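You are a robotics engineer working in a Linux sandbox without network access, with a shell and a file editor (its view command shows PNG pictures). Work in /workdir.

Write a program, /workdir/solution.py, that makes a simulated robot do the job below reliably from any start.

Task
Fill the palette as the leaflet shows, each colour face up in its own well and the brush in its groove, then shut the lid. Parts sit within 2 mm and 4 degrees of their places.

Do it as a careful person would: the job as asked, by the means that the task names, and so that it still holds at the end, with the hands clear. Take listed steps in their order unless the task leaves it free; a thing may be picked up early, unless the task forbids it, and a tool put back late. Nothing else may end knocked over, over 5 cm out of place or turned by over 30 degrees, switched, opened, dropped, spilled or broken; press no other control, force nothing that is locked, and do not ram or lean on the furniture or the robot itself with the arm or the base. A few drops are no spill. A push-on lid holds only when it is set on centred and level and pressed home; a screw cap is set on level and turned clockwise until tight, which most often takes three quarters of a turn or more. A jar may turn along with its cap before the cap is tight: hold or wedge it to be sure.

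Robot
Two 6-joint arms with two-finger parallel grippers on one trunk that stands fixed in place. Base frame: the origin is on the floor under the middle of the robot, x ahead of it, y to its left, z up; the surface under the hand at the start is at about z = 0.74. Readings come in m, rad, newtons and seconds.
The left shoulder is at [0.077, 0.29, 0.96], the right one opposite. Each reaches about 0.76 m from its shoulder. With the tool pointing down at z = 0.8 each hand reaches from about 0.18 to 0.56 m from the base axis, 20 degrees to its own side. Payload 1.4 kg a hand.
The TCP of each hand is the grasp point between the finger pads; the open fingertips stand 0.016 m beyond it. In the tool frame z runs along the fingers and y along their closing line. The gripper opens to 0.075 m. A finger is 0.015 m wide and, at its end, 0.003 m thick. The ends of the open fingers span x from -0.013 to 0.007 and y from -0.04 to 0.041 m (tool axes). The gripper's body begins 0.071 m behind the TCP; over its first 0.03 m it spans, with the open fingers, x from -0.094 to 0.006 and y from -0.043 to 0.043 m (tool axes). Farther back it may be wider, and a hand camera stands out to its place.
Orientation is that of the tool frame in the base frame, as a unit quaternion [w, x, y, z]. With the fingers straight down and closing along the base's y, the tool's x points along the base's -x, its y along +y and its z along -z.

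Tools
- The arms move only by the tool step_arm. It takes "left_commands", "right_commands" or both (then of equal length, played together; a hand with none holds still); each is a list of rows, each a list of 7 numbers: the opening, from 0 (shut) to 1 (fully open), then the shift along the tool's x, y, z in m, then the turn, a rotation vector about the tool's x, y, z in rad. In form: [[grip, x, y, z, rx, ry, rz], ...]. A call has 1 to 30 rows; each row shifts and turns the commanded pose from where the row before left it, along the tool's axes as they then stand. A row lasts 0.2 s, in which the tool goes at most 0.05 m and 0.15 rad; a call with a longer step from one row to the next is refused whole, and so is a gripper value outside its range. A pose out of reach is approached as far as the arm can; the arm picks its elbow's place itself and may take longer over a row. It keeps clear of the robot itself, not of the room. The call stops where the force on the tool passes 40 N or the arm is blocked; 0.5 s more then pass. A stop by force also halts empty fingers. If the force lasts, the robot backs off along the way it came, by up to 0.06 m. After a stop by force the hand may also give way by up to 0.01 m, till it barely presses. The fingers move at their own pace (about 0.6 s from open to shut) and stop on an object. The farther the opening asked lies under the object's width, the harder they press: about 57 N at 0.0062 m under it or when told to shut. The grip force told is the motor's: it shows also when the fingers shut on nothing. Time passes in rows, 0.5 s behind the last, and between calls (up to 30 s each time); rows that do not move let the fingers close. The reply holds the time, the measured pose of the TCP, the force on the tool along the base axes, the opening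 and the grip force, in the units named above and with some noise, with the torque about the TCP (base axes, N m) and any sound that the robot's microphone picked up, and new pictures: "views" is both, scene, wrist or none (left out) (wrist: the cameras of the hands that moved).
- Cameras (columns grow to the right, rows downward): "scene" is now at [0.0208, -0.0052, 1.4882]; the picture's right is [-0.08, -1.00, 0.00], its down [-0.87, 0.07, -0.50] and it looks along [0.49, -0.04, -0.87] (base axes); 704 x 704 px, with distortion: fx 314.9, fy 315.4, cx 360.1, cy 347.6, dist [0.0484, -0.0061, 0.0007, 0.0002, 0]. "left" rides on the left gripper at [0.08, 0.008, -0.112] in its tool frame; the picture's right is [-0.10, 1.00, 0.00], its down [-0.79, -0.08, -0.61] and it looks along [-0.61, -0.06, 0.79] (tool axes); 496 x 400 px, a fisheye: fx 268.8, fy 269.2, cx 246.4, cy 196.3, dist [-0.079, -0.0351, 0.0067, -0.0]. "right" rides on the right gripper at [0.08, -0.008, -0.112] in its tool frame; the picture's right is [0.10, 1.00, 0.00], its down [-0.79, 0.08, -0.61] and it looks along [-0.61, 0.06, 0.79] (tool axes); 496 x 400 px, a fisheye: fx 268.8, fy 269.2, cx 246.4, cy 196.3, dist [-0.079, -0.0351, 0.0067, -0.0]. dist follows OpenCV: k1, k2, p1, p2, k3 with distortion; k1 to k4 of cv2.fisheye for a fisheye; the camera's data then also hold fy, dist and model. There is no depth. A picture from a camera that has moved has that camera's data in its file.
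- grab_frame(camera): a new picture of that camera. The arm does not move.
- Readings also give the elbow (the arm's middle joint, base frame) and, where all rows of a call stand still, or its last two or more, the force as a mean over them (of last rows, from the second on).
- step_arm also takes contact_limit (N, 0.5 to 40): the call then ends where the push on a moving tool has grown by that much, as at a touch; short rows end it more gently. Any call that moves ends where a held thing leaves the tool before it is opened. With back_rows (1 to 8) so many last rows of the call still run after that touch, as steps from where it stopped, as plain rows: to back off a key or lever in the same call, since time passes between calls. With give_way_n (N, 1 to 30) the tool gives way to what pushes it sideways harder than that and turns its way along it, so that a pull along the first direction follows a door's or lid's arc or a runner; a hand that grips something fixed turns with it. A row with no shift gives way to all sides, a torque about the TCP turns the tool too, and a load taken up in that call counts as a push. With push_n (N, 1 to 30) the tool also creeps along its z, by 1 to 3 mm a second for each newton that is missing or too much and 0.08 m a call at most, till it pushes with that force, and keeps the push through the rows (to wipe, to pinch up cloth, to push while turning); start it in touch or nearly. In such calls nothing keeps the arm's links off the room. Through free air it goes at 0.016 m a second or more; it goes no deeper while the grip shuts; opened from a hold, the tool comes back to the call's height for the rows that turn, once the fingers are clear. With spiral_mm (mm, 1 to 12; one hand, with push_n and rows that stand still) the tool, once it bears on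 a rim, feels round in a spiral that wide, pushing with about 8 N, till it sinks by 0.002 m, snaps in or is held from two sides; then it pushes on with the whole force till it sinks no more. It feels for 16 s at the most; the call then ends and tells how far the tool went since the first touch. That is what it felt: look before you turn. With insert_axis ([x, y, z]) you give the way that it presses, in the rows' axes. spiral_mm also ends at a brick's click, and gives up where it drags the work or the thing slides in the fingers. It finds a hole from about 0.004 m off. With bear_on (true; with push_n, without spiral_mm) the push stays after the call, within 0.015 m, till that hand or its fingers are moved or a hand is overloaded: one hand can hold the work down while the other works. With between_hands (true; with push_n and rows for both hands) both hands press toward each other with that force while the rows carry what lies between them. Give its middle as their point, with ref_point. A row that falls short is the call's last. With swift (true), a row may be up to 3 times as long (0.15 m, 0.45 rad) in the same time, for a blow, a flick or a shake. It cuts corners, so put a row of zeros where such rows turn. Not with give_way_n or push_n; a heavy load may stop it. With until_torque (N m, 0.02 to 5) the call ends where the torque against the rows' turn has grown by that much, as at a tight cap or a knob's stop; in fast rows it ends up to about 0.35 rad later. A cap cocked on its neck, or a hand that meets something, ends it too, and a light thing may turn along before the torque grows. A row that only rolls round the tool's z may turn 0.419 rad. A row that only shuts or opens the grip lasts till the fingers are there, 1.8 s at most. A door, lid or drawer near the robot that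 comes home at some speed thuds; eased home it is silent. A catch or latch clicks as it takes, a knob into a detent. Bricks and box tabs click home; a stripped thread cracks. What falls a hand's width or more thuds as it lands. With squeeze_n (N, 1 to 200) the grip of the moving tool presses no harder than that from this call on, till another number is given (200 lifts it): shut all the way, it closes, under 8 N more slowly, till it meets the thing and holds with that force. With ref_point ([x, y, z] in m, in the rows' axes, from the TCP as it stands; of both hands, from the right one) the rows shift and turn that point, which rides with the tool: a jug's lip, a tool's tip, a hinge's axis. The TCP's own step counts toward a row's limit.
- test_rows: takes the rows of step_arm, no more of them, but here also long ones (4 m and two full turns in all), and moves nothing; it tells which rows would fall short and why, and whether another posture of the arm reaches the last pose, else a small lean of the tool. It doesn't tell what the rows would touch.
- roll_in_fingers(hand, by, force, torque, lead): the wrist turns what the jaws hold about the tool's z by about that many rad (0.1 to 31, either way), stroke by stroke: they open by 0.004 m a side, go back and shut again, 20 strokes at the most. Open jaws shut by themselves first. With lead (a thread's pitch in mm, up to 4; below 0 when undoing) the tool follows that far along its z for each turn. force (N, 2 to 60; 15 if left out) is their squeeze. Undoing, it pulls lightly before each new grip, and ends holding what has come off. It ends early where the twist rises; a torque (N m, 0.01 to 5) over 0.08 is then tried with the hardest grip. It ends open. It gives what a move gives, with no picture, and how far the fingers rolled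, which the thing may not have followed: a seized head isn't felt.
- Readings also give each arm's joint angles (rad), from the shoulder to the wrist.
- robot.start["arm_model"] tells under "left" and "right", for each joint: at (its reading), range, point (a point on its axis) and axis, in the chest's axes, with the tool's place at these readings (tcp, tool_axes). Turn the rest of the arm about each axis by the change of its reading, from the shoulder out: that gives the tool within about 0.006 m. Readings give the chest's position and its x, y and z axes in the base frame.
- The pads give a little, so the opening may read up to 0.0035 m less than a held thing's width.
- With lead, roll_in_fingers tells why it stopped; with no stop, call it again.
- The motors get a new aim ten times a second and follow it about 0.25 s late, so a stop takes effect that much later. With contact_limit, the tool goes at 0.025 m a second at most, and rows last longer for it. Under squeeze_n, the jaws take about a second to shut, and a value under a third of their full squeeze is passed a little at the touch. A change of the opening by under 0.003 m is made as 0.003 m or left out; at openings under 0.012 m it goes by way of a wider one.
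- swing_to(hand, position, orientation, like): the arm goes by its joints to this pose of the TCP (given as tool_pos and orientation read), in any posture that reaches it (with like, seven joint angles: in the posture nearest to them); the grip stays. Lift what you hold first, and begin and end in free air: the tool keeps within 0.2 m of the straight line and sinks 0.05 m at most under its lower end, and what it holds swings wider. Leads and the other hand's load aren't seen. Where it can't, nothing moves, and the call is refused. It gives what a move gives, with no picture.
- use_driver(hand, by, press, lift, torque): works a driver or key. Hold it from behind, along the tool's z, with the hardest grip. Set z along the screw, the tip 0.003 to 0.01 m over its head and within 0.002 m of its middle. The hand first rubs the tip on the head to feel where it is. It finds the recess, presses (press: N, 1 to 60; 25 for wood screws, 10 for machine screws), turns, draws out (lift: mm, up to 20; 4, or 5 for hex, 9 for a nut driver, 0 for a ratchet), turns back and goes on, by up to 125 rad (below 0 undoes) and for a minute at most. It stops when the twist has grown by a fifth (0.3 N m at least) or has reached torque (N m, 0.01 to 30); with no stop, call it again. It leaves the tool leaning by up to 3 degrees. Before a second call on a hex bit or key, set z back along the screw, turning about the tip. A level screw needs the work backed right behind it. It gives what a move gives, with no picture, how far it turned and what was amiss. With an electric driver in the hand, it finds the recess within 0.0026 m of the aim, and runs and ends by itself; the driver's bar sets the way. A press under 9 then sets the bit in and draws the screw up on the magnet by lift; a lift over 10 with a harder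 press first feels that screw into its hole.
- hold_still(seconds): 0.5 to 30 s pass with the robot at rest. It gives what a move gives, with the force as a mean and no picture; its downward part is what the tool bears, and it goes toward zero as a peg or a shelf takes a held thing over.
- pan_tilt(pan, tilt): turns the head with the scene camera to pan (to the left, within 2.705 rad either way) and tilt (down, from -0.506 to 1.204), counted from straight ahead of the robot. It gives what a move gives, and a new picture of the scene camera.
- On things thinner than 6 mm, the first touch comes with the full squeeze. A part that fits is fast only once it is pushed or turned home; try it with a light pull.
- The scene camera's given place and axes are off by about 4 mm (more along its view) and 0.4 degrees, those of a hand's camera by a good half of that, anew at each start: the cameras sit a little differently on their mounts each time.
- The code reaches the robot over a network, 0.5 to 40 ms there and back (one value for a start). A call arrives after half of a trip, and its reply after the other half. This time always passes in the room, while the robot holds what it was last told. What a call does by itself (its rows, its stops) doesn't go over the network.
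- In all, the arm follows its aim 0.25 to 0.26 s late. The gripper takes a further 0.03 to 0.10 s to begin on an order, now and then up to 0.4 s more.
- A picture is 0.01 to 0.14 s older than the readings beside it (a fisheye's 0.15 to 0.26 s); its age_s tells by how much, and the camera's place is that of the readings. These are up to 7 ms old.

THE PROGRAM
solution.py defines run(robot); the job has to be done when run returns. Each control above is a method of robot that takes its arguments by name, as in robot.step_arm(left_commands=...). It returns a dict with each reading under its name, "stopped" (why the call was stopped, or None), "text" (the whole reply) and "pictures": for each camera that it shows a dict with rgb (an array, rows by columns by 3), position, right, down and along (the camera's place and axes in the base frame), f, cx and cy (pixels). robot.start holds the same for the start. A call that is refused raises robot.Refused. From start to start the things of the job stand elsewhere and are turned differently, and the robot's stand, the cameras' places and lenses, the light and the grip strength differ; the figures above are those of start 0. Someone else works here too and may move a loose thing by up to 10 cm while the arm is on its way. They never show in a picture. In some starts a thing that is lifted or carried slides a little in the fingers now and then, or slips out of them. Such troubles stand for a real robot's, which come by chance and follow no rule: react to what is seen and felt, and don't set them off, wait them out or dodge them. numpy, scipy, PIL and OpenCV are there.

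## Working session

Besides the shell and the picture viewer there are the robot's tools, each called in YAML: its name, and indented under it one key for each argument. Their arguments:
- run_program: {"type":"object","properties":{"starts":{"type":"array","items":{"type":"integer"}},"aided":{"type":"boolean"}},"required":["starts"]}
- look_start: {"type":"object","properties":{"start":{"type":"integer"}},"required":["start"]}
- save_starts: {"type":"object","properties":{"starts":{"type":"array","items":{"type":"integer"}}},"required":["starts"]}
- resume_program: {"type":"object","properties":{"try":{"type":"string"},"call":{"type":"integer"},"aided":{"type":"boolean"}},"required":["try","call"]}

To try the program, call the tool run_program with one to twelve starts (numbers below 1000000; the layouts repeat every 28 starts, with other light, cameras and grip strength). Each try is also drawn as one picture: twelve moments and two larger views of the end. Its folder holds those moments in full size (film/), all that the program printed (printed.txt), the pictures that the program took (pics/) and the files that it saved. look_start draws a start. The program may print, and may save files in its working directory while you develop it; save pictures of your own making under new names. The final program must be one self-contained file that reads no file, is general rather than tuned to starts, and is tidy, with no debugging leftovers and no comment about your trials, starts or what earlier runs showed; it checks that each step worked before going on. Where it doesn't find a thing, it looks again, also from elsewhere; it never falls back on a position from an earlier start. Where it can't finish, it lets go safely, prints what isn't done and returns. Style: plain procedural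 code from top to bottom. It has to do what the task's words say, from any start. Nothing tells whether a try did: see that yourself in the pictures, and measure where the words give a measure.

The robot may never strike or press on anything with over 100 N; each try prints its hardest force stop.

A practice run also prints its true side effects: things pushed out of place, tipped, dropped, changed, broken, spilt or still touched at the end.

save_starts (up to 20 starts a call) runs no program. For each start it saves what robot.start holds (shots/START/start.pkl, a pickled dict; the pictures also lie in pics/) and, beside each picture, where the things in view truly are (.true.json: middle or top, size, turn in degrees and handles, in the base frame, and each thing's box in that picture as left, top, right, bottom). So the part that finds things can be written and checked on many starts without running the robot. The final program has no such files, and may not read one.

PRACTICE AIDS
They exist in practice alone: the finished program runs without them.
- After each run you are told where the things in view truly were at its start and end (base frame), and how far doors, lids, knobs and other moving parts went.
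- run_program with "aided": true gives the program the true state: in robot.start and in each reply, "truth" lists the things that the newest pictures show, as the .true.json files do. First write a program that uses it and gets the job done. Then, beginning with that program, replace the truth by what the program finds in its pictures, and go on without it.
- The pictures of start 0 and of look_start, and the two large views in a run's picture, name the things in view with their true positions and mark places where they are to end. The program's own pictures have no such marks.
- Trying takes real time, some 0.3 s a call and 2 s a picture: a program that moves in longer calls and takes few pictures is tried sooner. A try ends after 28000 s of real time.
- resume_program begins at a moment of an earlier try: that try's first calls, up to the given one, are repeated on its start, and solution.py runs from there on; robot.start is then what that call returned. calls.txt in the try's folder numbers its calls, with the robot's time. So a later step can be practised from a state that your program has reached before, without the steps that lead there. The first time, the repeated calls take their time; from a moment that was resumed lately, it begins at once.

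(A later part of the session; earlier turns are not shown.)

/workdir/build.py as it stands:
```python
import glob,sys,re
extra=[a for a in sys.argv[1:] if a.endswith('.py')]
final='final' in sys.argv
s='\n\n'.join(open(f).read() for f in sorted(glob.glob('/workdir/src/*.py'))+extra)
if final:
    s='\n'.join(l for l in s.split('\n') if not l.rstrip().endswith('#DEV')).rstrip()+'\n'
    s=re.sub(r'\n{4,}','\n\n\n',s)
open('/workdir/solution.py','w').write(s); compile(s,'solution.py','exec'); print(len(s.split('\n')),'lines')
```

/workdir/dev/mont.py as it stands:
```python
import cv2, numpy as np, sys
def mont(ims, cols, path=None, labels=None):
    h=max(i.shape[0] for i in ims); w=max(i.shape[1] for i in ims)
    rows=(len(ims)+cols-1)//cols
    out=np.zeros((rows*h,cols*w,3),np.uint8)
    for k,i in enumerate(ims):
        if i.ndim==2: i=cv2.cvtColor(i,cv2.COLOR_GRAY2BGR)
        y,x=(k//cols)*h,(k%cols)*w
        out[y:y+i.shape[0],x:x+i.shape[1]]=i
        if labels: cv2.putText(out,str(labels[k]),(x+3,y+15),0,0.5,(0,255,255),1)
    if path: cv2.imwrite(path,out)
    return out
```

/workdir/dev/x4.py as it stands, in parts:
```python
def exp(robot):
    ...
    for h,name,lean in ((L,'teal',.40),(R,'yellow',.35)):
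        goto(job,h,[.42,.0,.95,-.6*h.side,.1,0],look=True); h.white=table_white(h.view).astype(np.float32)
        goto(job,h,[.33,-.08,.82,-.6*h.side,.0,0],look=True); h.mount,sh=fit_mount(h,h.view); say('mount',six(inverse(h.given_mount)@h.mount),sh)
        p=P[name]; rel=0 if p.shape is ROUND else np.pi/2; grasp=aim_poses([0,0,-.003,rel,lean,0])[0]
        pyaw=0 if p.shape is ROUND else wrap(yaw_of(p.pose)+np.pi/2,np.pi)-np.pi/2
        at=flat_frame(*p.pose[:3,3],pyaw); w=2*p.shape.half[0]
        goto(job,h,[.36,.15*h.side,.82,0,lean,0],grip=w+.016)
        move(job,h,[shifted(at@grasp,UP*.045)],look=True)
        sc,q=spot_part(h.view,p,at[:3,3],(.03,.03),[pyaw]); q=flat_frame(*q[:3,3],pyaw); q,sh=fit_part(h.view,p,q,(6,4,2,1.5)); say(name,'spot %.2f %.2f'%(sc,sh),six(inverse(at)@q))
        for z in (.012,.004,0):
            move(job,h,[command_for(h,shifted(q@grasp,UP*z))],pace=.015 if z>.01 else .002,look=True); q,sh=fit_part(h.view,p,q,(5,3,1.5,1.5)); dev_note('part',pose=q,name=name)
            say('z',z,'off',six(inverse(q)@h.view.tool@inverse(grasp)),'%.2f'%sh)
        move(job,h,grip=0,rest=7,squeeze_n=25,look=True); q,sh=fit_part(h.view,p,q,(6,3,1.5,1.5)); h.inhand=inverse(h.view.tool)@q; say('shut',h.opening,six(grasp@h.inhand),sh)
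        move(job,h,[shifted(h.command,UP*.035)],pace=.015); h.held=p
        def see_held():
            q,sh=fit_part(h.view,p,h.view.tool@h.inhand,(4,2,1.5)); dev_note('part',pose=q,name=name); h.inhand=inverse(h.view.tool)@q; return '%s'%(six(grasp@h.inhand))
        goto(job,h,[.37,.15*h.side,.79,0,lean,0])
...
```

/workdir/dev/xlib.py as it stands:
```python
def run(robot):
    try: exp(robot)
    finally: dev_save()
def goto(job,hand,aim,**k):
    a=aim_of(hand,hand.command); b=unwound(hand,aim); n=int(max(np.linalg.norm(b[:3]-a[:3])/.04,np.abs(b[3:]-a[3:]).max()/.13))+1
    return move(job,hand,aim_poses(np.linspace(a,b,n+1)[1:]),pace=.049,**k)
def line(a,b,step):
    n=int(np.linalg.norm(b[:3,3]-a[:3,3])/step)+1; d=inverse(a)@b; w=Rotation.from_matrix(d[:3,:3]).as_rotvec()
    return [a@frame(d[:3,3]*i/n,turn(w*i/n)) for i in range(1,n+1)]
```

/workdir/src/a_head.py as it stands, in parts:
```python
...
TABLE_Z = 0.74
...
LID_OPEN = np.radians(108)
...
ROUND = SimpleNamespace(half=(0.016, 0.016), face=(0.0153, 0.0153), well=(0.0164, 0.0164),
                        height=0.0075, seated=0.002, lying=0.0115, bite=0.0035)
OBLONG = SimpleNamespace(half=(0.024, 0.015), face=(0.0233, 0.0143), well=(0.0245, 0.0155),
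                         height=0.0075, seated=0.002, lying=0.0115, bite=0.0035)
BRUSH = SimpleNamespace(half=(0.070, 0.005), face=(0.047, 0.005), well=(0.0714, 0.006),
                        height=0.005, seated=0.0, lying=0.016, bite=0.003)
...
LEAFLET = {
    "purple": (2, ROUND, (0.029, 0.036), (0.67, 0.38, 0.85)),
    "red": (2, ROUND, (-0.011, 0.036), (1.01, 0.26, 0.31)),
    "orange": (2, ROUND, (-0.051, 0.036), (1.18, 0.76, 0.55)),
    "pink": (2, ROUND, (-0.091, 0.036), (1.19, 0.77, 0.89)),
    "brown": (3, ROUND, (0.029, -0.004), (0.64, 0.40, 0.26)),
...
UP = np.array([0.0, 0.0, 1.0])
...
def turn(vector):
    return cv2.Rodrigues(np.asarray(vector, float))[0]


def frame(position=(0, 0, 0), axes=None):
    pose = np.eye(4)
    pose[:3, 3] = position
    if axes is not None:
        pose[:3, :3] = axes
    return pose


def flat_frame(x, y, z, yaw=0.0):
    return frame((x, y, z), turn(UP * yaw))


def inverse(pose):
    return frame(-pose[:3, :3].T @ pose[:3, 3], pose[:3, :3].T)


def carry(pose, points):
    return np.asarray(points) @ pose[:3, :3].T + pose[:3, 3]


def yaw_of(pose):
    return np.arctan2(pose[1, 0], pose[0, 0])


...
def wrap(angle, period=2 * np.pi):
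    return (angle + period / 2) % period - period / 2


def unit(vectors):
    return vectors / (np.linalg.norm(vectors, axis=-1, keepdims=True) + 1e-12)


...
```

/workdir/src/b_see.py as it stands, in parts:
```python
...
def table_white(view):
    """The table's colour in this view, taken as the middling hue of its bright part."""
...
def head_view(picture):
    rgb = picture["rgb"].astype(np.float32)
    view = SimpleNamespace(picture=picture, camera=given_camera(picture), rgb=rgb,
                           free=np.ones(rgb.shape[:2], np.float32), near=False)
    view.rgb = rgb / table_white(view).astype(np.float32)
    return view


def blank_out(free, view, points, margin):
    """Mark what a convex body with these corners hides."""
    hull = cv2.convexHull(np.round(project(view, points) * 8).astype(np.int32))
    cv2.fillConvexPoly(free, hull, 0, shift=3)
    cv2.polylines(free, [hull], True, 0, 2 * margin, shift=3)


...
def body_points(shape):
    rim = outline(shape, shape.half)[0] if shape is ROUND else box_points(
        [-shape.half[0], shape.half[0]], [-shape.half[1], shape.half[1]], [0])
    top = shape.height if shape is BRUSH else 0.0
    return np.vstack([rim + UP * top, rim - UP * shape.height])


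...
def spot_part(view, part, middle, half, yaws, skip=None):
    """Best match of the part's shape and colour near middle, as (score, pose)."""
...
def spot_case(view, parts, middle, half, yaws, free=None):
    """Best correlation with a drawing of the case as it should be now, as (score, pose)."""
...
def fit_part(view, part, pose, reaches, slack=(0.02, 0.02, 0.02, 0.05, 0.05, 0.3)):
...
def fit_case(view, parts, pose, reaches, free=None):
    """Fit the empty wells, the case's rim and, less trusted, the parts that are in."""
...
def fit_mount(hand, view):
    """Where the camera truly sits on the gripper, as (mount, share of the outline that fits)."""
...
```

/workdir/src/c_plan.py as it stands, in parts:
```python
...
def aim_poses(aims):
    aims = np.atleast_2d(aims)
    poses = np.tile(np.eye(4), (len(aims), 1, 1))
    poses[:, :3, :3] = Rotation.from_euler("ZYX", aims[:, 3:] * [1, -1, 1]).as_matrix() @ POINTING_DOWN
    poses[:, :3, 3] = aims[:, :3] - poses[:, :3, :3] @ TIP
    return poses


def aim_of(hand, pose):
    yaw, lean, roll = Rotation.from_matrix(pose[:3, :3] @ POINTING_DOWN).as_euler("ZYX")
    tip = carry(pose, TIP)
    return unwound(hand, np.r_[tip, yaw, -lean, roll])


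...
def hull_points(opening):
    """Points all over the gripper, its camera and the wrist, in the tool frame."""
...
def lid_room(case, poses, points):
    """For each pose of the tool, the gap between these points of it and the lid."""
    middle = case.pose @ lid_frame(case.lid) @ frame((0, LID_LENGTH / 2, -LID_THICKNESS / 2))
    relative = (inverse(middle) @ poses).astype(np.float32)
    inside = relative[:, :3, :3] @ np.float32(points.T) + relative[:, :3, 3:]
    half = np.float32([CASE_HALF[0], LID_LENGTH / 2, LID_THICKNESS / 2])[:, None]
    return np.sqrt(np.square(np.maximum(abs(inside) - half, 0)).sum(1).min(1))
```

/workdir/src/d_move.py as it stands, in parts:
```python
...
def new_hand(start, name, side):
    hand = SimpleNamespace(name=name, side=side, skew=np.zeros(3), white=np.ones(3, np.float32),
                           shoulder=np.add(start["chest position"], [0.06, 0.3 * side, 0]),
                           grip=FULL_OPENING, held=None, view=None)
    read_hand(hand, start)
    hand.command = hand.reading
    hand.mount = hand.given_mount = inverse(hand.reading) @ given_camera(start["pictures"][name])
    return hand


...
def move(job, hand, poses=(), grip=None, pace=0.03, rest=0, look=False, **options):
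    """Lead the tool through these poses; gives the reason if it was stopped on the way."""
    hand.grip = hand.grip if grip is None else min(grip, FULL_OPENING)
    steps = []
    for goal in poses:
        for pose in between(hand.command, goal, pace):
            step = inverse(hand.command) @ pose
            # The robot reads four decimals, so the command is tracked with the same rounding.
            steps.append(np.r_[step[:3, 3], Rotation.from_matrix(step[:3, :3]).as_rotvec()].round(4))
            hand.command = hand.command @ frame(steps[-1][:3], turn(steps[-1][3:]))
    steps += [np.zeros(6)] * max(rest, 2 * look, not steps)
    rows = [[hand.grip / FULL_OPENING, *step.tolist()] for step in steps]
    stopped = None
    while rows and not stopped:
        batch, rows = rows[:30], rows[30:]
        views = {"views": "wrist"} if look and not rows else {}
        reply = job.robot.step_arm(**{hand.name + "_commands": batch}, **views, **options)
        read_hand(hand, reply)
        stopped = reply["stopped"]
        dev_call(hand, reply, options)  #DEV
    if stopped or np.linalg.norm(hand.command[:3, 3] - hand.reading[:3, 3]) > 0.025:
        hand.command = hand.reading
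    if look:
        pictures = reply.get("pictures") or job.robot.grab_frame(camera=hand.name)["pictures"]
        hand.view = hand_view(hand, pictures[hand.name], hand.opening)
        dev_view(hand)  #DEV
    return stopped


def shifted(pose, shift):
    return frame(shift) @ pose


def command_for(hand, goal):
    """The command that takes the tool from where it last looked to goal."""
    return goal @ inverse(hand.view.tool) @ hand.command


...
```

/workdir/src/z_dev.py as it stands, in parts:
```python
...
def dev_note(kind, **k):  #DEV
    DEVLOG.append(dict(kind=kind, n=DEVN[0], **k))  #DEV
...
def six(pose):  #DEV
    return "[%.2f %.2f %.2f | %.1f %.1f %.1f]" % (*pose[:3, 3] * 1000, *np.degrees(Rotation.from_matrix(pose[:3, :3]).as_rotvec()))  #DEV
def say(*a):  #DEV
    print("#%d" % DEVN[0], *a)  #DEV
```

View /workdir/view/a.png

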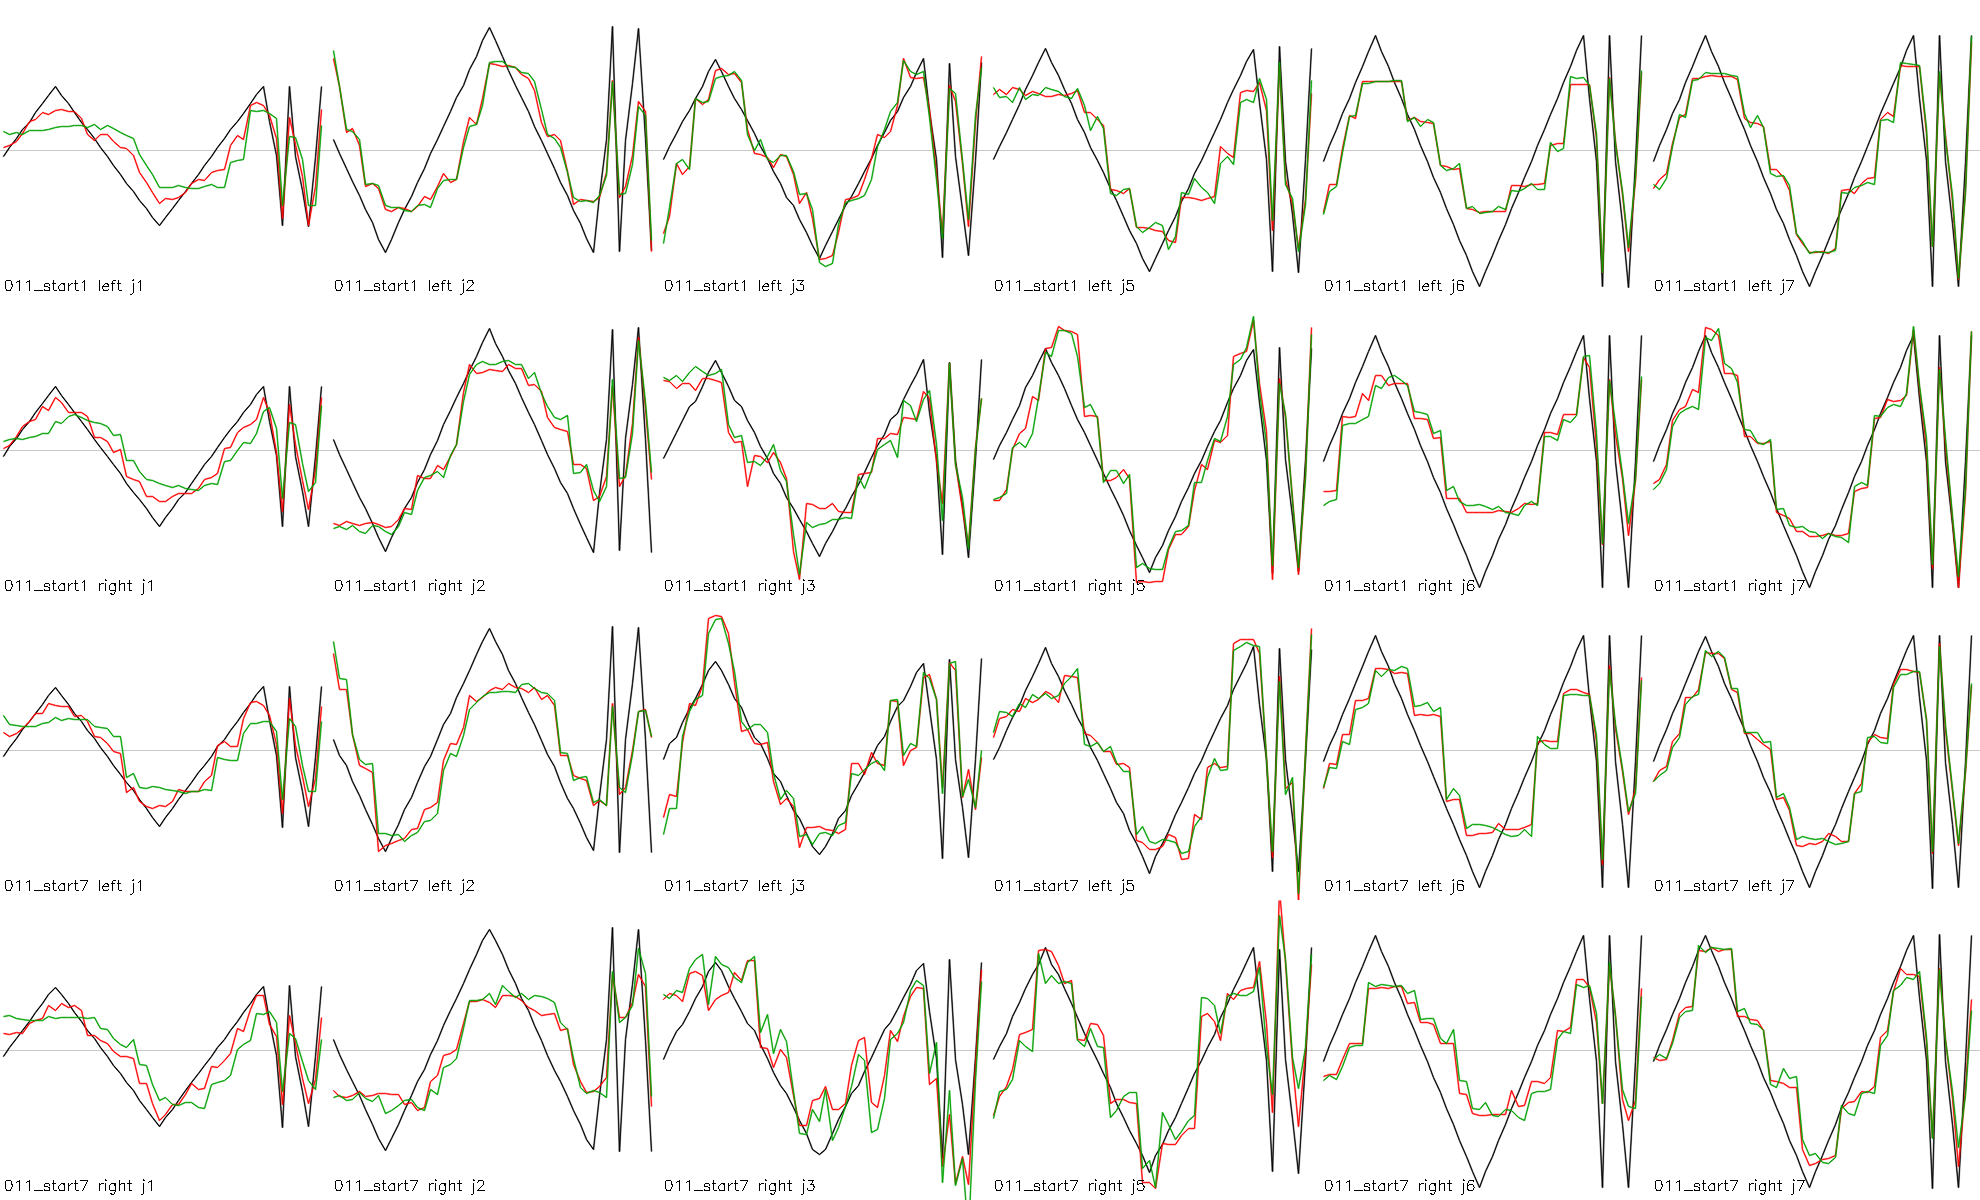

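```bash
cd /workdir
python - <<'EOF'
s=open('src/d_move.py').read()
s=s.replace('''        stopped = reply["stopped"]
''','''        stopped = reply["stopped"] or ("out of reach" if "out of reach" in reply["text"] else None)
''')
s=s.replace('''    if stopped or np.linalg.norm(hand.command[:3, 3] - hand.reading[:3, 3]) > 0.025:
''','''    if stopped:
''')
a=s.index('def command_for')
s=s[:a]+'''def settle(job, hand, goal, slack):
    """Bring the tool's reading within slack (sideways, up or down) of goal.

    The joints stick and then jump, so the command is nudged until they come to rest well.
    """
    position = hand.command[:3, 3] + 0.7 * (goal[:3, 3] - hand.reading[:3, 3])
    twist = Rotation.from_matrix(goal[:3, :3] @ hand.reading[:3, :3].T).as_rotvec()
    axes = turn(twist * (np.linalg.norm(twist) > 0.012)) @ hand.command[:3, :3]
    for i in range(12):
        if move(job, hand, [frame(position, axes)], pace=0.01):
            return False
        miss = goal[:3, 3] - hand.reading[:3, 3]
        if np.hypot(*miss[:2]) < slack[0] and abs(miss[2]) < slack[1]:
            SETTLE.append(i + 1)  #DEV
            return True
        position = position + np.clip(0.6 * miss, -0.003, 0.003)
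    SETTLE.append(99)  #DEV
    return False


def relax(job, hand, share=0.5):
    """Take some strain out of the joints, so that they do not jump at the next touch."""
    move(job, hand, [shifted(hand.command, share * (hand.reading[:3, 3] - hand.command[:3, 3]))])
'''
open('src/d_move.py','w').write(s)
open('src/z_dev.py','a').write('SETTLE = []  #DEV\n')
EOF
cat > dev/x6.py <<'EOF'
def exp(robot):
    job=SimpleNamespace(robot=robot); L=new_hand(robot.start,'left',1); R=new_hand(robot.start,'right',-1)
    P={n:SimpleNamespace(name=n,step=v[0],shape=v[1],well=v[2],colour=v[3],placed=False) for n,v in LEAFLET.items()}; parts=list(P.values())
    goto(job,R,[.25,-.45,.93,-.5,0,0]); goto(job,L,[.25,.45,.93,.5,0,0])
    v=head_view(robot.pan_tilt(pan=0.,tilt=1.0)['pictures']['scene'])
    sc,pose=spot_case(v,parts,(.45,0,.751),(.25,.4),np.radians(np.arange(0,360,5))); case,sh=fit_case(v,parts,pose,(3,2,1.5)); case=flat_frame(*case[:2,3],.751,yaw_of(case))
    for p in parts: sc,p.pose=spot_part(v,p,(.45,0,TABLE_Z+p.shape.lying),(.22,.55),np.radians(np.arange(0,180,7.5)))
    rng=np.random.default_rng(1)
    def see_case(guess,first=False):
        free=h.view.free.copy()
        if h.held is not None: blank_out(free,h.view,carry(h.view.tool@h.inhand,body_points(h.held.shape)),2)
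        if first:
            sc,guess=spot_case(h.view,parts,guess[:3,3],(.03,.03),yaw_of(guess)+np.radians(np.arange(-6,7,3)),free)
        q,sh=fit_case(h.view,parts,guess,(10,6,3,2,1.5) if first else (5,3,1.5,1.5),free); dev_note('case',pose=q)
        return q,sh
    for h,name,lean,N in ((L,'teal',.33,8),(L,'green',.0,8),(R,'yellow',.3,8),(R,'brush',0,0)):
        goto(job,h,[.36,.03*h.side,.90,-.6*h.side,.1,0],look=True,grip=.075); h.white*=table_white(h.view).astype(np.float32); h.mount=h.given_mount
        goto(job,h,[.33,-.08,.82,-.6*h.side,.1,0],look=True); h.mount,sh=fit_mount(h,h.view); say('mount',six(inverse(h.given_mount)@h.mount),sh)
        p=P[name]; rel=np.pi/2 if p.shape is OBLONG else 0; grasp=aim_poses([0,0,-.0035,rel,lean,0])[0]
        pyaw=0 if p.shape is ROUND else wrap(yaw_of(p.pose)+np.pi/2,np.pi)-np.pi/2 if p.shape is OBLONG else wrap(yaw_of(p.pose)-np.pi/2,np.pi)+np.pi/2
        at=flat_frame(*p.pose[:3,3],pyaw); w=2*p.shape.half[0 if rel else 1]
        goto(job,h,[.36,.15*h.side,.82,0,lean,0],grip=w+.016)
        goto(job,h,aim_of(h,shifted(at@grasp,UP*.045)),look=True)
        sc,q=spot_part(h.view,p,at[:3,3],(.03,.03),[pyaw]); q=flat_frame(*q[:3,3],pyaw); q,sh=fit_part(h.view,p,q,(6,4,2,1.5)); dev_note('part',pose=q,name=name); say(name,'spot %.2f %.2f'%(sc,sh),six(inverse(at)@q))
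        for z,sl in ((.009,(.002,.002)),(0,(.0012,.0006))):
            settle(job,h,shifted(q@grasp,UP*z),sl)
            if z==0: relax(job,h)
            move(job,h,look=True); q,sh=fit_part(h.view,p,q,(5,3,1.5,1.5)); dev_note('part',pose=q,name=name)
            say('z',z,'off',six(inverse(q)@h.view.tool@inverse(grasp)),'%.2f'%sh,SETTLE[-1])
        move(job,h,grip=0,rest=7,squeeze_n=25,look=True); q,sh=fit_part(h.view,p,q,(6,3,1.5,1.5)); h.inhand=inverse(h.view.tool)@q; say('shut',h.opening,six(grasp@h.inhand),sh)
        move(job,h,[shifted(h.command,UP*.035)],pace=.015); h.held=p
        def see_held():
            q,sh=fit_part(h.view,p,h.view.tool@h.inhand,(4,2,1.5)); dev_note('part',pose=q,name=name); h.inhand=inverse(h.view.tool)@q; return '%s'%(six(grasp@h.inhand))
        goto(job,h,[.37,.15*h.side,.79,pyaw if p.shape is BRUSH else 0,lean,0])
        seat=flat_frame(*p.well,0,(-.2 if lean else -1.2)-yaw_of(case) if p.shape is ROUND else np.pi if p.shape is BRUSH else 0)
        goto(job,h,aim_of(h,shifted(case@seat@grasp,[-.03,0,.045])),look=True); see_held(); C,sh=see_case(case,True)
        T=seat@frame(axes=turn(UP*rel))
        def off(): return inverse(C@T)@h.view.tool@h.inhand@frame(axes=turn(UP*rel))
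        def report(tag,show=True):
            nonlocal C
            move(job,h,look=True); s=see_held(); C,sh=see_case(C)
            tips=[carry(inverse(C)@h.view.tool,[.0075,sg*(h.opening/2+.001),.0162])[2]*1000 for sg in(-1,1)]
            if show: say(tag,six(off()),'tips',np.round(tips,1),'hand',s,'F',h.force[2],'case',(C[:2,3]*1000).round(1),'lid %.0f'%(1000*lid_room(SimpleNamespace(pose=C,lid=LID_OPEN),h.view.tool[None],hull_points(w))[0]),SETTLE[-1])
        def goal(dx,dy,z,tilt=0,roll=0): return C@T@frame((dx,dy,z),turn([roll,-tilt,0]))@frame(axes=turn(-UP*rel))@inverse(h.inhand)
        for k in range(N):
            dx,dy,tl,ro=(.002,0,.1,0) if p.shape is ROUND else (.0018,.0015,.07,.035)
            if k==0: settle(job,h,goal(dx,dy,.018,tl,ro),(.003,.003)); report('',False)
            for i in range(4):
                settle(job,h,goal(dx,dy,.012,tl,ro),(.0007,.0015)); report('',False); o=off()
                if abs(o[0,3]-dx)<.001 and abs(o[1,3]-dy)<.0007: break
            say('  hover',i,six(o))
            move(job,h,[shifted(h.command,-C[:3,2]*(o[2,3]-.004))],pace=.002); report('  down ')
            way=(C@T)[:3,:2]@unit(np.array([-dx,-dy])); o=off(); far=np.hypot(*o[:2,3])+.001; p0=h.reading[:3,3]
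            for i in range(8):
                move(job,h,[shifted(h.command,way*.0012-UP*.0004)])
                if (h.reading[:3,3]-p0)@way>far: break
            report('SLID %d '%i)
            if h.opening<w-.005: say('lost'); return
            if k<N-1:
                relax(job,h,1); move(job,h,[shifted(h.command,UP*.014)],pace=.005); report('',False)
        if N==0:
            for i in range(3): settle(job,h,goal(0,0,.012),(.0007,.0015)); report('hover')
            move(job,h,[shifted(h.command,-C[:3,2]*.010)],pace=.002); report('  down ')
        q=h.view.tool@h.inhand
        relax(job,h); move(job,h,grip=w+.005,rest=3); move(job,h,[shifted(h.command,UP*.02)],pace=.005,look=True); h.held=None; C,sh=see_case(C); p.placed=True
        q,sh=fit_part(h.view,p,C@seat@frame((0,0,p.shape.seated)),(6,4,2,1.5)); dev_note('part',pose=q,name=name); say('END',six(inverse(C@seat)@q),sh)
        move(job,h,[shifted(h.command,[-.04,0,.02])],grip=.075); goto(job,h,[.3,.2*h.side,.85,0,0,0]); goto(job,h,[.25,.45*h.side,.93,.5*h.side,0,0])
    print(SETTLE)
EOF
python build.py dev/xlib.py dev/x6.py
```

```text
748 lines
```

run_program:
  starts: [1]
  aided: true

```text
start 1: the program ran to its end; ended at 660 s after 710 calls; force stops 0; side effects: none; picture: runs/012_start1/film.png
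truly, at the start (base frame, m): palette case middle [0.466, -0.015, 0.745], turned -85.0 degrees; round colour pan middle [0.418, 0.297, 0.748], turned -88.0 degrees; round colour pan middle [0.497, -0.292, 0.748], turned -90.0 degrees; round colour pan middle [0.488, 0.231, 0.748], turned -88.0 degrees; round colour pan middle [0.423, 0.161, 0.748], turned -88.0 degrees; round colour pan middle [0.42, 0.229, 0.748], turned -88.0 degrees; round colour pan middle [0.486, 0.299, 0.748], turned -88.0 degrees; round colour pan middle [0.497, -0.225, 0.748], turned -90.0 degrees; round colour pan middle [0.491, 0.163, 0.748], turned -88.0 degrees; oblong powder pan middle [0.428, -0.395, 0.748], turned -90.0 degrees; oblong powder pan middle [0.497, -0.38, 0.748], turned -90.0 degrees; double-ended brush middle [0.427, -0.267, 0.756], turned -90.0 degrees; pressed pan tray middle [0.454, 0.23, 0.745], turned -88.0 degrees; palette lid middle [0.557, -0.007, 0.81], turned to 108.4 degrees (shut 0.0, open 108.0); pan and brush tray middle [0.463, -0.31, 0.748], turned -90.0 degrees; face cloth middle [0.496, 0.466, 0.758], its own corners [[0.594, 0.554, 0.756], [0.405, 0.555, 0.747], [0.396, 0.403, 0.747], [0.594, 0.376, 0.751]], 39% lying open
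truly, at the end (base frame, m): palette case middle [0.466, -0.015, 0.745], turned -85.0 degrees; round colour pan middle [0.418, 0.297, 0.748], turned -88.0 degrees; round colour pan middle [0.496, -0.291, 0.748], turned -90.0 degrees; round colour pan middle [0.488, 0.231, 0.748], turned -88.0 degrees; round colour pan middle [0.423, 0.161, 0.748], turned -88.0 degrees; round colour pan middle [0.453, 0.075, 0.75], turned -159.0 degrees; round colour pan middle [0.457, 0.035, 0.75], turned -98.0 degrees; round colour pan middle [0.496, -0.224, 0.748], turned -90.0 degrees; round colour pan middle [0.491, 0.163, 0.748], turned -88.0 degrees; oblong powder pan middle [0.427, -0.395, 0.748], turned -90.0 degrees; oblong powder pan middle [0.469, -0.099, 0.75], turned -85.0 degrees; double-ended brush middle [0.425, -0.017, 0.753], turned -86.0 degrees; face cloth middle [0.496, 0.466, 0.758], its own corners [[0.594, 0.554, 0.756], [0.405, 0.555, 0.747], [0.396, 0.403, 0.747], [0.594, 0.376, 0.751]], 39% lying open; face cloth tray middle [0.495, 0.465, 0.76], turned -90.0 degrees; pan and brush tray middle [0.462, -0.309, 0.748], turned -90.0 degrees; pressed pan tray middle [0.454, 0.23, 0.745], turned -88.0 degrees
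truly, parts that move: palette lid turns from 0 (shut) to 108 (open) degrees: 108.4 at the start, 108.4 to 110 on the way, 110 at the end
.66 | 2.9 -6.3 -0.5] tips [1.3 3.5] hand [-0.06 -0.48 0.83 | 0.2 0.4 1.3] F 2.1 case [462.6 -12.4] lid 41 6
#133   hover 0 [2.62 1.77 13.71 | 2.6 -4.7 -0.1]
#134   down  [2.68 1.77 7.37 | 2.4 -4.4 -0.3] tips [1.4 3. ] hand [-0.07 -0.42 0.79 | -0.1 0.6 1.5] F 2.8 case [461.8 -10.1] lid 38 5
#135 SLID 7  [2.49 1.76 7.46 | 2.9 -5.4 -0.7] tips [0.9 3.2] hand [-0.05 -0.60 1.03 | -0.6 0.5 1.1] F 2.6 case [462.1 -11.6] lid 42 5
#137   hover 0 [1.57 1.20 13.04 | 1.7 -4.7 -0.8]
#138   down  [2.93 2.44 7.89 | 1.9 -5.0 -0.8] tips [1.5 3. ] hand [-0.02 -0.79 1.22 | -0.8 0.3 0.9] F 1.1 case [461.9 -10.3] lid 40 5
#139 SLID 7  [2.67 2.35 8.02 | 2.8 -6.6 -0.4] tips [1.3 3.4] hand [-0.06 -0.81 1.26 | -0.9 0.5 1.2] F 1.5 case [462.5 -11.8] lid 44 5
#141   hover 0 [2.38 2.18 13.67 | 2.1 -4.8 -0.5]
#142   down  [2.47 2.20 7.68 | 2.2 -4.8 -0.2] tips [1.4 2.9] hand [-0.07 -0.65 1.13 | -1.0 0.7 1.4] F 2.3 case [462.3 -10.9] lid 41 4
#143 SLID 7  [2.62 1.92 7.44 | 2.5 -5.0 -1.1] tips [0.7 2.8] hand [0.08 -0.56 1.29 | -2.2 0.2 0.4] F 2.2 case [462.7 -12.2] lid 44 4
#145   hover 0 [2.53 1.00 12.36 | 1.8 -5.1 -0.4]
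#146   down  [2.60 1.27 7.62 | 1.9 -5.0 -0.3] tips [1.  2.7] hand [0.08 -0.69 1.41 | -2.2 -0.0 0.3] F 1.6 case [461.8  -9.8] lid 44 7
#147 SLID 7  [2.70 0.46 6.70 | 2.5 -6.5 -0.1] tips [-0.2  1.9] hand [0.06 -0.70 1.41 | -2.2 0.1 0.3] F 2.4 case [462.7 -12.1] lid 47 7
#148 END [-0.07 2.23 1.24 | -0.4 -0.0 0.0] 1.0
#150 mount [-0.19 0.21 8.48 | -0.0 0.0 0.0] 0.9150943396226415
#151 brush spot 0.97 1.00 [-1.35 4.56 -0.32 | 0.0 5.2 1.2]
#152 z 0.009 off [-0.74 -0.28 10.23 | -0.4 -0.6 0.1] 0.99 5
#153 z 0 off [1.11 1.80 -0.01 | -0.1 -0.3 -0.0] 0.97 3
#154 shut 0.0087 [-0.90 -0.11 -1.30 | 0.2 -0.3 0.2] 1.0
#156 hover [5.26 1.51 13.64 | 0.1 0.0 0.3] tips [11.9 11.9] hand [-0.68 -0.13 -1.75 | 0.2 -0.8 0.4] F 0.3 case [463.5  -7.3] lid 86 6
#157 hover [0.85 2.37 10.27 | 0.6 0.1 0.3] tips [8.7 8.8] hand [-0.62 -0.11 -1.96 | 0.2 -0.9 0.3] F 1.0 case [463.5  -7.3] lid 85 1
#158 hover [1.40 1.08 12.47 | 0.3 0.6 0.3] tips [10.2 10.2] hand [-0.87 -0.21 -1.24 | 0.2 -0.4 0.3] F -0.2 case [463.   -7.3] lid 85 2
#159   down  [1.98 -0.54 6.36 | 0.1 0.8 0.3] tips [4. 4.] hand [-0.90 -0.12 -1.14 | 0.2 -0.1 0.4] F 0.2 case [463.3  -7.2] lid 82 2
#160 END [-2.16 -0.67 5.38 | 0.0 -0.8 -1.0] 0.8875
[6, 6, 4, 6, 3, 5, 7, 5, 6, 4, 7, 4, 1, 6, 4, 6, 5, 5, 4, 4, 4, 99, 1, 1, 2, 3, 1, 1, 5, 3, 1, 1, 5, 1, 7, 4, 3, 2, 3, 1, 2, 6, 1, 1, 1, 4, 3, 1, 1, 5, 4, 4, 3, 4, 6, 5, 6, 5, 5, 4, 7, 5, 3, 6, 1, 2]
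```

```bash
cd /workdir; cut -c1-200 runs/012_start1/printed.txt | head -75
```

```text
#2 mount [1.74 -2.17 -1.36 | -0.0 -0.0 -0.0] 0.8207547169811321
#3 teal spot 0.85 1.00 [-28.92 -24.10 -5.19 | 0.8 2.1 -0.0]
#4 z 0.009 off [-3.18 2.67 11.32 | -0.8 0.7 -0.4] 0.97 6
#5 z 0 off [0.34 0.35 -0.74 | -0.7 -0.3 -0.0] 0.95 6
#6 shut 0.031 [-0.69 -0.15 1.81 | -0.3 0.8 -0.6] 1.0
#10   hover 1 [2.82 0.29 11.59 | 0.7 -5.7 0.2]
#11   down  [4.21 0.17 6.81 | 1.0 -6.4 0.1] tips [-0.2 -0.3] hand [-2.27 0.12 2.77 | 1.0 0.7 -0.6] F 1.9 case [465.7 -13.2] lid 35 3
#12 SLID 7  [5.28 -0.10 6.33 | -0.1 -8.7 0.3] tips [ 0.2 -0.2] hand [-1.49 -0.03 1.98 | 0.6 0.1 -0.6] F 2.5 case [464.6 -14.5] lid 38 3
#15   hover 1 [2.94 -0.01 12.50 | -1.2 -6.5 -0.0]
#16   down  [5.16 -0.22 9.05 | -0.4 -6.9 0.0] tips [2.6 1.8] hand [-2.15 0.10 2.56 | 0.9 0.5 -0.6] F 0.3 case [466.1 -12.6] lid 34 7
#17 SLID 7  [4.86 0.66 5.99 | -0.9 -8.8 0.1] tips [ 0.8 -0.2] hand [-0.57 0.00 1.19 | 0.8 -0.2 -0.6] F 1.2 case [464.4 -14.6] lid 37 7
#19   hover 0 [1.95 -0.07 12.42 | -0.8 -6.3 -0.1]
#20   down  [4.38 -0.44 6.33 | -0.3 -7.1 -0.0] tips [ 0.1 -0.3] hand [-1.55 0.01 2.04 | 0.4 0.3 -0.6] F 2.1 case [464.7 -14.6] lid 35 5
#21 SLID 7  [4.81 -0.49 6.06 | -0.5 -9.2 0.1] tips [ 0.4 -0.2] hand [-0.98 -0.02 1.49 | 0.5 -0.0 -0.6] F 2.4 case [464.4 -14.9] lid 39 5
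#23   hover 0 [1.15 -0.01 13.11 | 0.0 -6.2 -0.0]
#24   down  [3.85 -0.48 6.22 | 0.3 -7.2 0.0] tips [-0.1 -0.3] hand [-1.52 -0.02 2.03 | 0.6 0.3 -0.6] F 2.3 case [465.3 -13.9] lid 36 6
#25 SLID 7  [4.77 -0.73 6.10 | -0.1 -9.3 0.2] tips [ 0.2 -0.3] hand [-1.16 -0.01 1.70 | 0.7 -0.1 -0.6] F 4.5 case [464.2 -14.8] lid 39 6
#30   hover 3 [2.26 0.32 11.14 | -0.2 -5.5 0.1]
#31   down  [4.00 0.01 9.58 | 0.0 -5.7 0.2] tips [4.3 3.7] hand [-0.34 -0.08 1.10 | 1.1 -0.3 -0.6] F 0.6 case [465.3 -13. ] lid 33 1
#32 SLID 7  [0.66 1.14 7.25 | -0.5 -6.0 0.3] tips [1.8 0.9] hand [-0.84 -0.13 1.48 | 0.9 0.2 -0.6] F 1.2 case [464.4 -14.6] lid 36 1
#34   hover 0 [1.08 0.02 13.58 | -1.4 -6.2 0.1]
#35   down  [3.05 -0.14 6.31 | -0.6 -6.7 0.1] tips [ 0.6 -0.2] hand [-1.10 -0.03 1.70 | 0.9 0.2 -0.6] F 1.6 case [465.1 -14.1] lid 35 6
#36 SLID 7  [3.63 -0.14 5.93 | -1.1 -9.0 0.1] tips [ 0.8 -0.2] hand [-0.40 -0.01 1.07 | 0.6 -0.4 -0.6] F 2.3 case [464.3 -15. ] lid 39 6
#38   hover 0 [1.42 -0.46 14.03 | -1.2 -6.1 0.0]
#39   down  [4.79 -1.18 6.08 | -0.7 -7.2 0.1] tips [ 0.5 -0.2] hand [-0.86 -0.08 1.45 | 0.5 0.0 -0.6] F 2.2 case [465.4 -13.6] lid 35 4
#40 SLID 7  [4.91 -1.05 6.09 | -1.1 -9.0 0.1] tips [ 0.8 -0.2] hand [-0.66 0.02 1.29 | 0.6 -0.3 -0.6] F 2.7 case [464.4 -14.9] lid 38 4
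#43   hover 1 [2.46 0.54 12.28 | 0.6 -5.7 0.1]
#44   down  [4.12 0.08 6.20 | 0.4 -6.1 -0.0] tips [-0.  -0.3] hand [-1.43 -0.06 1.96 | 0.8 0.5 -0.6] F 0.2 case [465.7 -13.6] lid 34 5
#45 SLID 7  [4.41 0.19 6.04 | -0.1 -7.9 0.0] tips [ 0.2 -0.2] hand [-1.06 -0.00 1.64 | 0.6 0.1 -0.6] F 3.5 case [464.4 -14.5] lid 37 5
#46 END [3.19 0.05 0.54 | -0.0 0.1 -0.0] 1.0
#48 mount [1.73 -2.21 -0.91 | -0.0 -0.0 -0.0] 0.8207547169811321
#49 green spot 0.97 1.00 [-5.96 -4.87 -1.44 | 0.7 1.9 -0.0]
#50 z 0.009 off [-1.76 1.72 10.56 | -0.7 -0.3 -0.1] 1.00 5
#51 z 0 off [-0.34 -0.98 0.44 | -0.1 0.6 -0.1] 1.00 4
#52 shut 0.0307 [0.26 -0.10 -0.78 | -0.6 -0.3 0.0] 1.0
#58   hover 3 [1.33 1.52 13.30 | 0.1 -5.6 -0.0]
#59   down  [1.61 1.84 7.05 | -0.1 -5.5 -0.1] tips [3.5 4. ] hand [0.12 -0.01 -0.44 | -0.9 0.6 0.0] F 0.9 case [464.6 -12.2] lid 28 1
#60 SLID 7  [2.17 1.75 5.55 | 0.5 -6.8 -0.5] tips [2.4 3. ] hand [0.41 0.02 -1.00 | -0.5 0.4 0.0] F 2.3 case [465.4 -11. ] lid 30 1
#65   hover 3 [0.20 0.20 10.86 | -0.3 -5.5 0.1]
#66   down  [1.00 0.78 8.97 | 0.0 -5.7 0.1] tips [5.6 6. ] hand [0.22 -0.01 -0.64 | -0.7 0.8 0.0] F 0.2 case [464.7 -12.2] lid 30 1
#67 SLID 5  [0.24 -0.03 2.78 | 0.2 -6.9 -0.2] tips [-0.3  0.1] hand [0.41 -0.03 -0.97 | -0.6 0.5 0.0] F -0.5 case [465.3 -11.2] lid 30 1
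#72   hover 3 [0.72 0.73 11.89 | 0.2 -5.9 -0.0]
#73   down  [1.54 1.18 6.43 | 0.4 -6.2 0.1] tips [3.3 3.8] hand [0.39 -0.03 -0.94 | -0.4 0.7 0.0] F 0.4 case [464.4 -12.4] lid 29 1
#74 SLID 7  [-0.02 0.07 3.15 | 0.7 -6.6 -0.2] tips [-0.3  0.3] hand [0.27 -0.05 -0.71 | -0.4 1.2 0.0] F 2.0 case [465.3 -11.1] lid 31 1
#77   hover 1 [1.42 0.61 12.63 | 0.0 -5.2 0.1]
#78   down  [1.66 0.68 5.55 | -0.3 -5.8 -0.0] tips [2.6 2.6] hand [0.37 -0.04 -0.90 | -0.4 1.2 0.0] F 0.6 case [465.  -11.9] lid 28 1
#79 SLID 7  [0.39 0.18 2.54 | 0.4 -6.7 -0.1] tips [-0.4 -0.1] hand [0.58 -0.07 -1.12 | -0.2 1.5 0.0] F 0.9 case [465.2 -11.2] lid 30 1
#83   hover 2 [2.42 0.38 10.49 | -0.2 -6.1 -0.4]
#84   down  [1.49 -0.24 6.81 | -0.4 -6.0 -0.4] tips [4.1 4.1] hand [0.54 -0.07 -1.15 | -0.4 1.6 0.0] F 0.2 case [465.1 -11.7] lid 31 3
#85 SLID 7  [0.59 0.10 2.40 | -0.2 -6.7 -0.9] tips [-0.3 -0.2] hand [0.71 -0.12 -1.29 | -0.4 2.0 0.0] F 1.6 case [465.5 -10.8] lid 31 3
#90   hover 3 [0.87 0.64 12.21 | 0.2 -5.0 0.3]
#91   down  [3.05 2.27 11.36 | 0.3 -5.5 0.3] tips [8.3 8.7] hand [0.53 -0.05 -1.07 | -0.4 2.8 0.0] F 0.7 case [463.8 -13.2] lid 30 2
#92 SLID 7  [0.53 -0.20 2.98 | -0.2 -6.6 -0.2] tips [0.2 0.6] hand [0.74 -0.13 -1.39 | -0.8 2.2 0.0] F -0.5 case [465.2 -11.3] lid 32 2
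#97   hover 3 [1.27 0.78 11.23 | 0.2 -5.6 -0.0]
#98   down  [0.64 0.46 6.62 | -0.3 -6.1 -0.2] tips [3.8 3.8] hand [0.56 -0.07 -1.09 | -0.4 2.3 0.0] F 1.1 case [464.7 -11.6] lid 31 1
#99 SLID 7  [0.36 0.07 2.77 | 0.3 -6.6 -0.4] tips [-0.4 -0. ] hand [0.52 -0.10 -0.96 | -0.3 2.9 0.0] F 1.0 case [465.5 -10.9] lid 32 1
#104   hover 3 [1.74 0.76 12.10 | -0.2 -5.9 0.1]
#105   down  [2.93 1.71 6.93 | -0.0 -6.2 0.1] tips [3.9 4.1] hand [0.51 -0.07 -0.99 | -0.3 2.8 0.0] F 0.6 case [464.2 -12.2] lid 30 1
#106 SLID 7  [0.55 -0.21 2.45 | 0.4 -6.8 -0.1] tips [-0.6 -0.2] hand [0.65 -0.11 -1.15 | -0.3 2.8 0.0] F 0.2 case [465.4 -10.7] lid 32 1
#107 END [1.93 -0.16 0.07 | -0.6 0.2 -0.0] 1.0
#109 mount [-0.20 0.22 8.39 | -0.0 0.0 0.0] 0.8773584905660378
#110 yellow spot 0.97 1.00 [9.75 -3.42 0.47 | 0.6 -1.2 0.7]
#111 z 0.009 off [-0.24 0.69 10.36 | -0.2 -0.1 -0.1] 1.00 5
#112 z 0 off [0.25 -0.07 0.13 | -0.5 -0.1 -0.0] 1.00 4
#113 shut 0.047 [0.01 -0.20 0.56 | 0.1 0.2 0.9] 1.0
#116   hover 0 [1.36 1.72 11.35 | 2.2 -4.0 -0.1]
#117   down  [2.58 1.92 7.51 | 2.2 -4.3 -0.4] tips [1.6 3.2] hand [-0.08 -0.45 0.77 | 0.4 0.5 1.4] F 0.9 case [462.9 -11.8] lid 37 3
#118 SLID 7  [2.35 1.68 7.38 | 3.1 -5.5 -0.7] tips [0.9 3.4] hand [-0.05 -0.51 0.82 | 0.3 0.2 1.1] F 1.7 case [463.  -12.5] lid 40 3
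#120   hover 0 [2.66 0.92 13.94 | 2.2 -4.8 0.0]
#121   down  [3.77 1.44 7.31 | 2.4 -4.9 0.1] tips [1.3 3.1] hand [-0.07 -0.42 0.74 | 0.3 0.4 1.2] F 0.3 case [461.9 -10.4] lid 38 4
#122 SLID 7  [3.17 0.35 6.16 | 2.6 -6.7 0.2] tips [-0.2  1.9] hand [-0.04 -0.61 0.94 | 0.5 0.2 1.1] F 1.6 case [462.4 -11.9] lid 42 4
#125   hover 1 [2.28 1.75 12.76 | 1.6 -4.0 0.1]
#126   down  [3.10 2.59 7.31 | 1.6 -3.9 0.1] tips [1.6 2.9] hand [-0.08 -0.41 0.74 | 0.4 0.2 1.1] F 1.2 case [461.8 -10.5] lid 36 5
#127 SLID 7  [3.31 2.78 7.55 | 2.5 -5.2 0.3] tips [1.5 3.3] hand [-0.07 -0.47 0.78 | 0.3 0.4 1.3] F 2.6 case [462.4 -11.5] lid 39 5
#129   hover 0 [1.45 1.20 13.00 | 2.1 -4.3 -0.2]
```

```bash
cd /workdir
python dev/show.py 012 "[6,11,12,46,60,67,107,118,148,154,159,160]" 4 "(80,55)"
```

```text
(no output)
```

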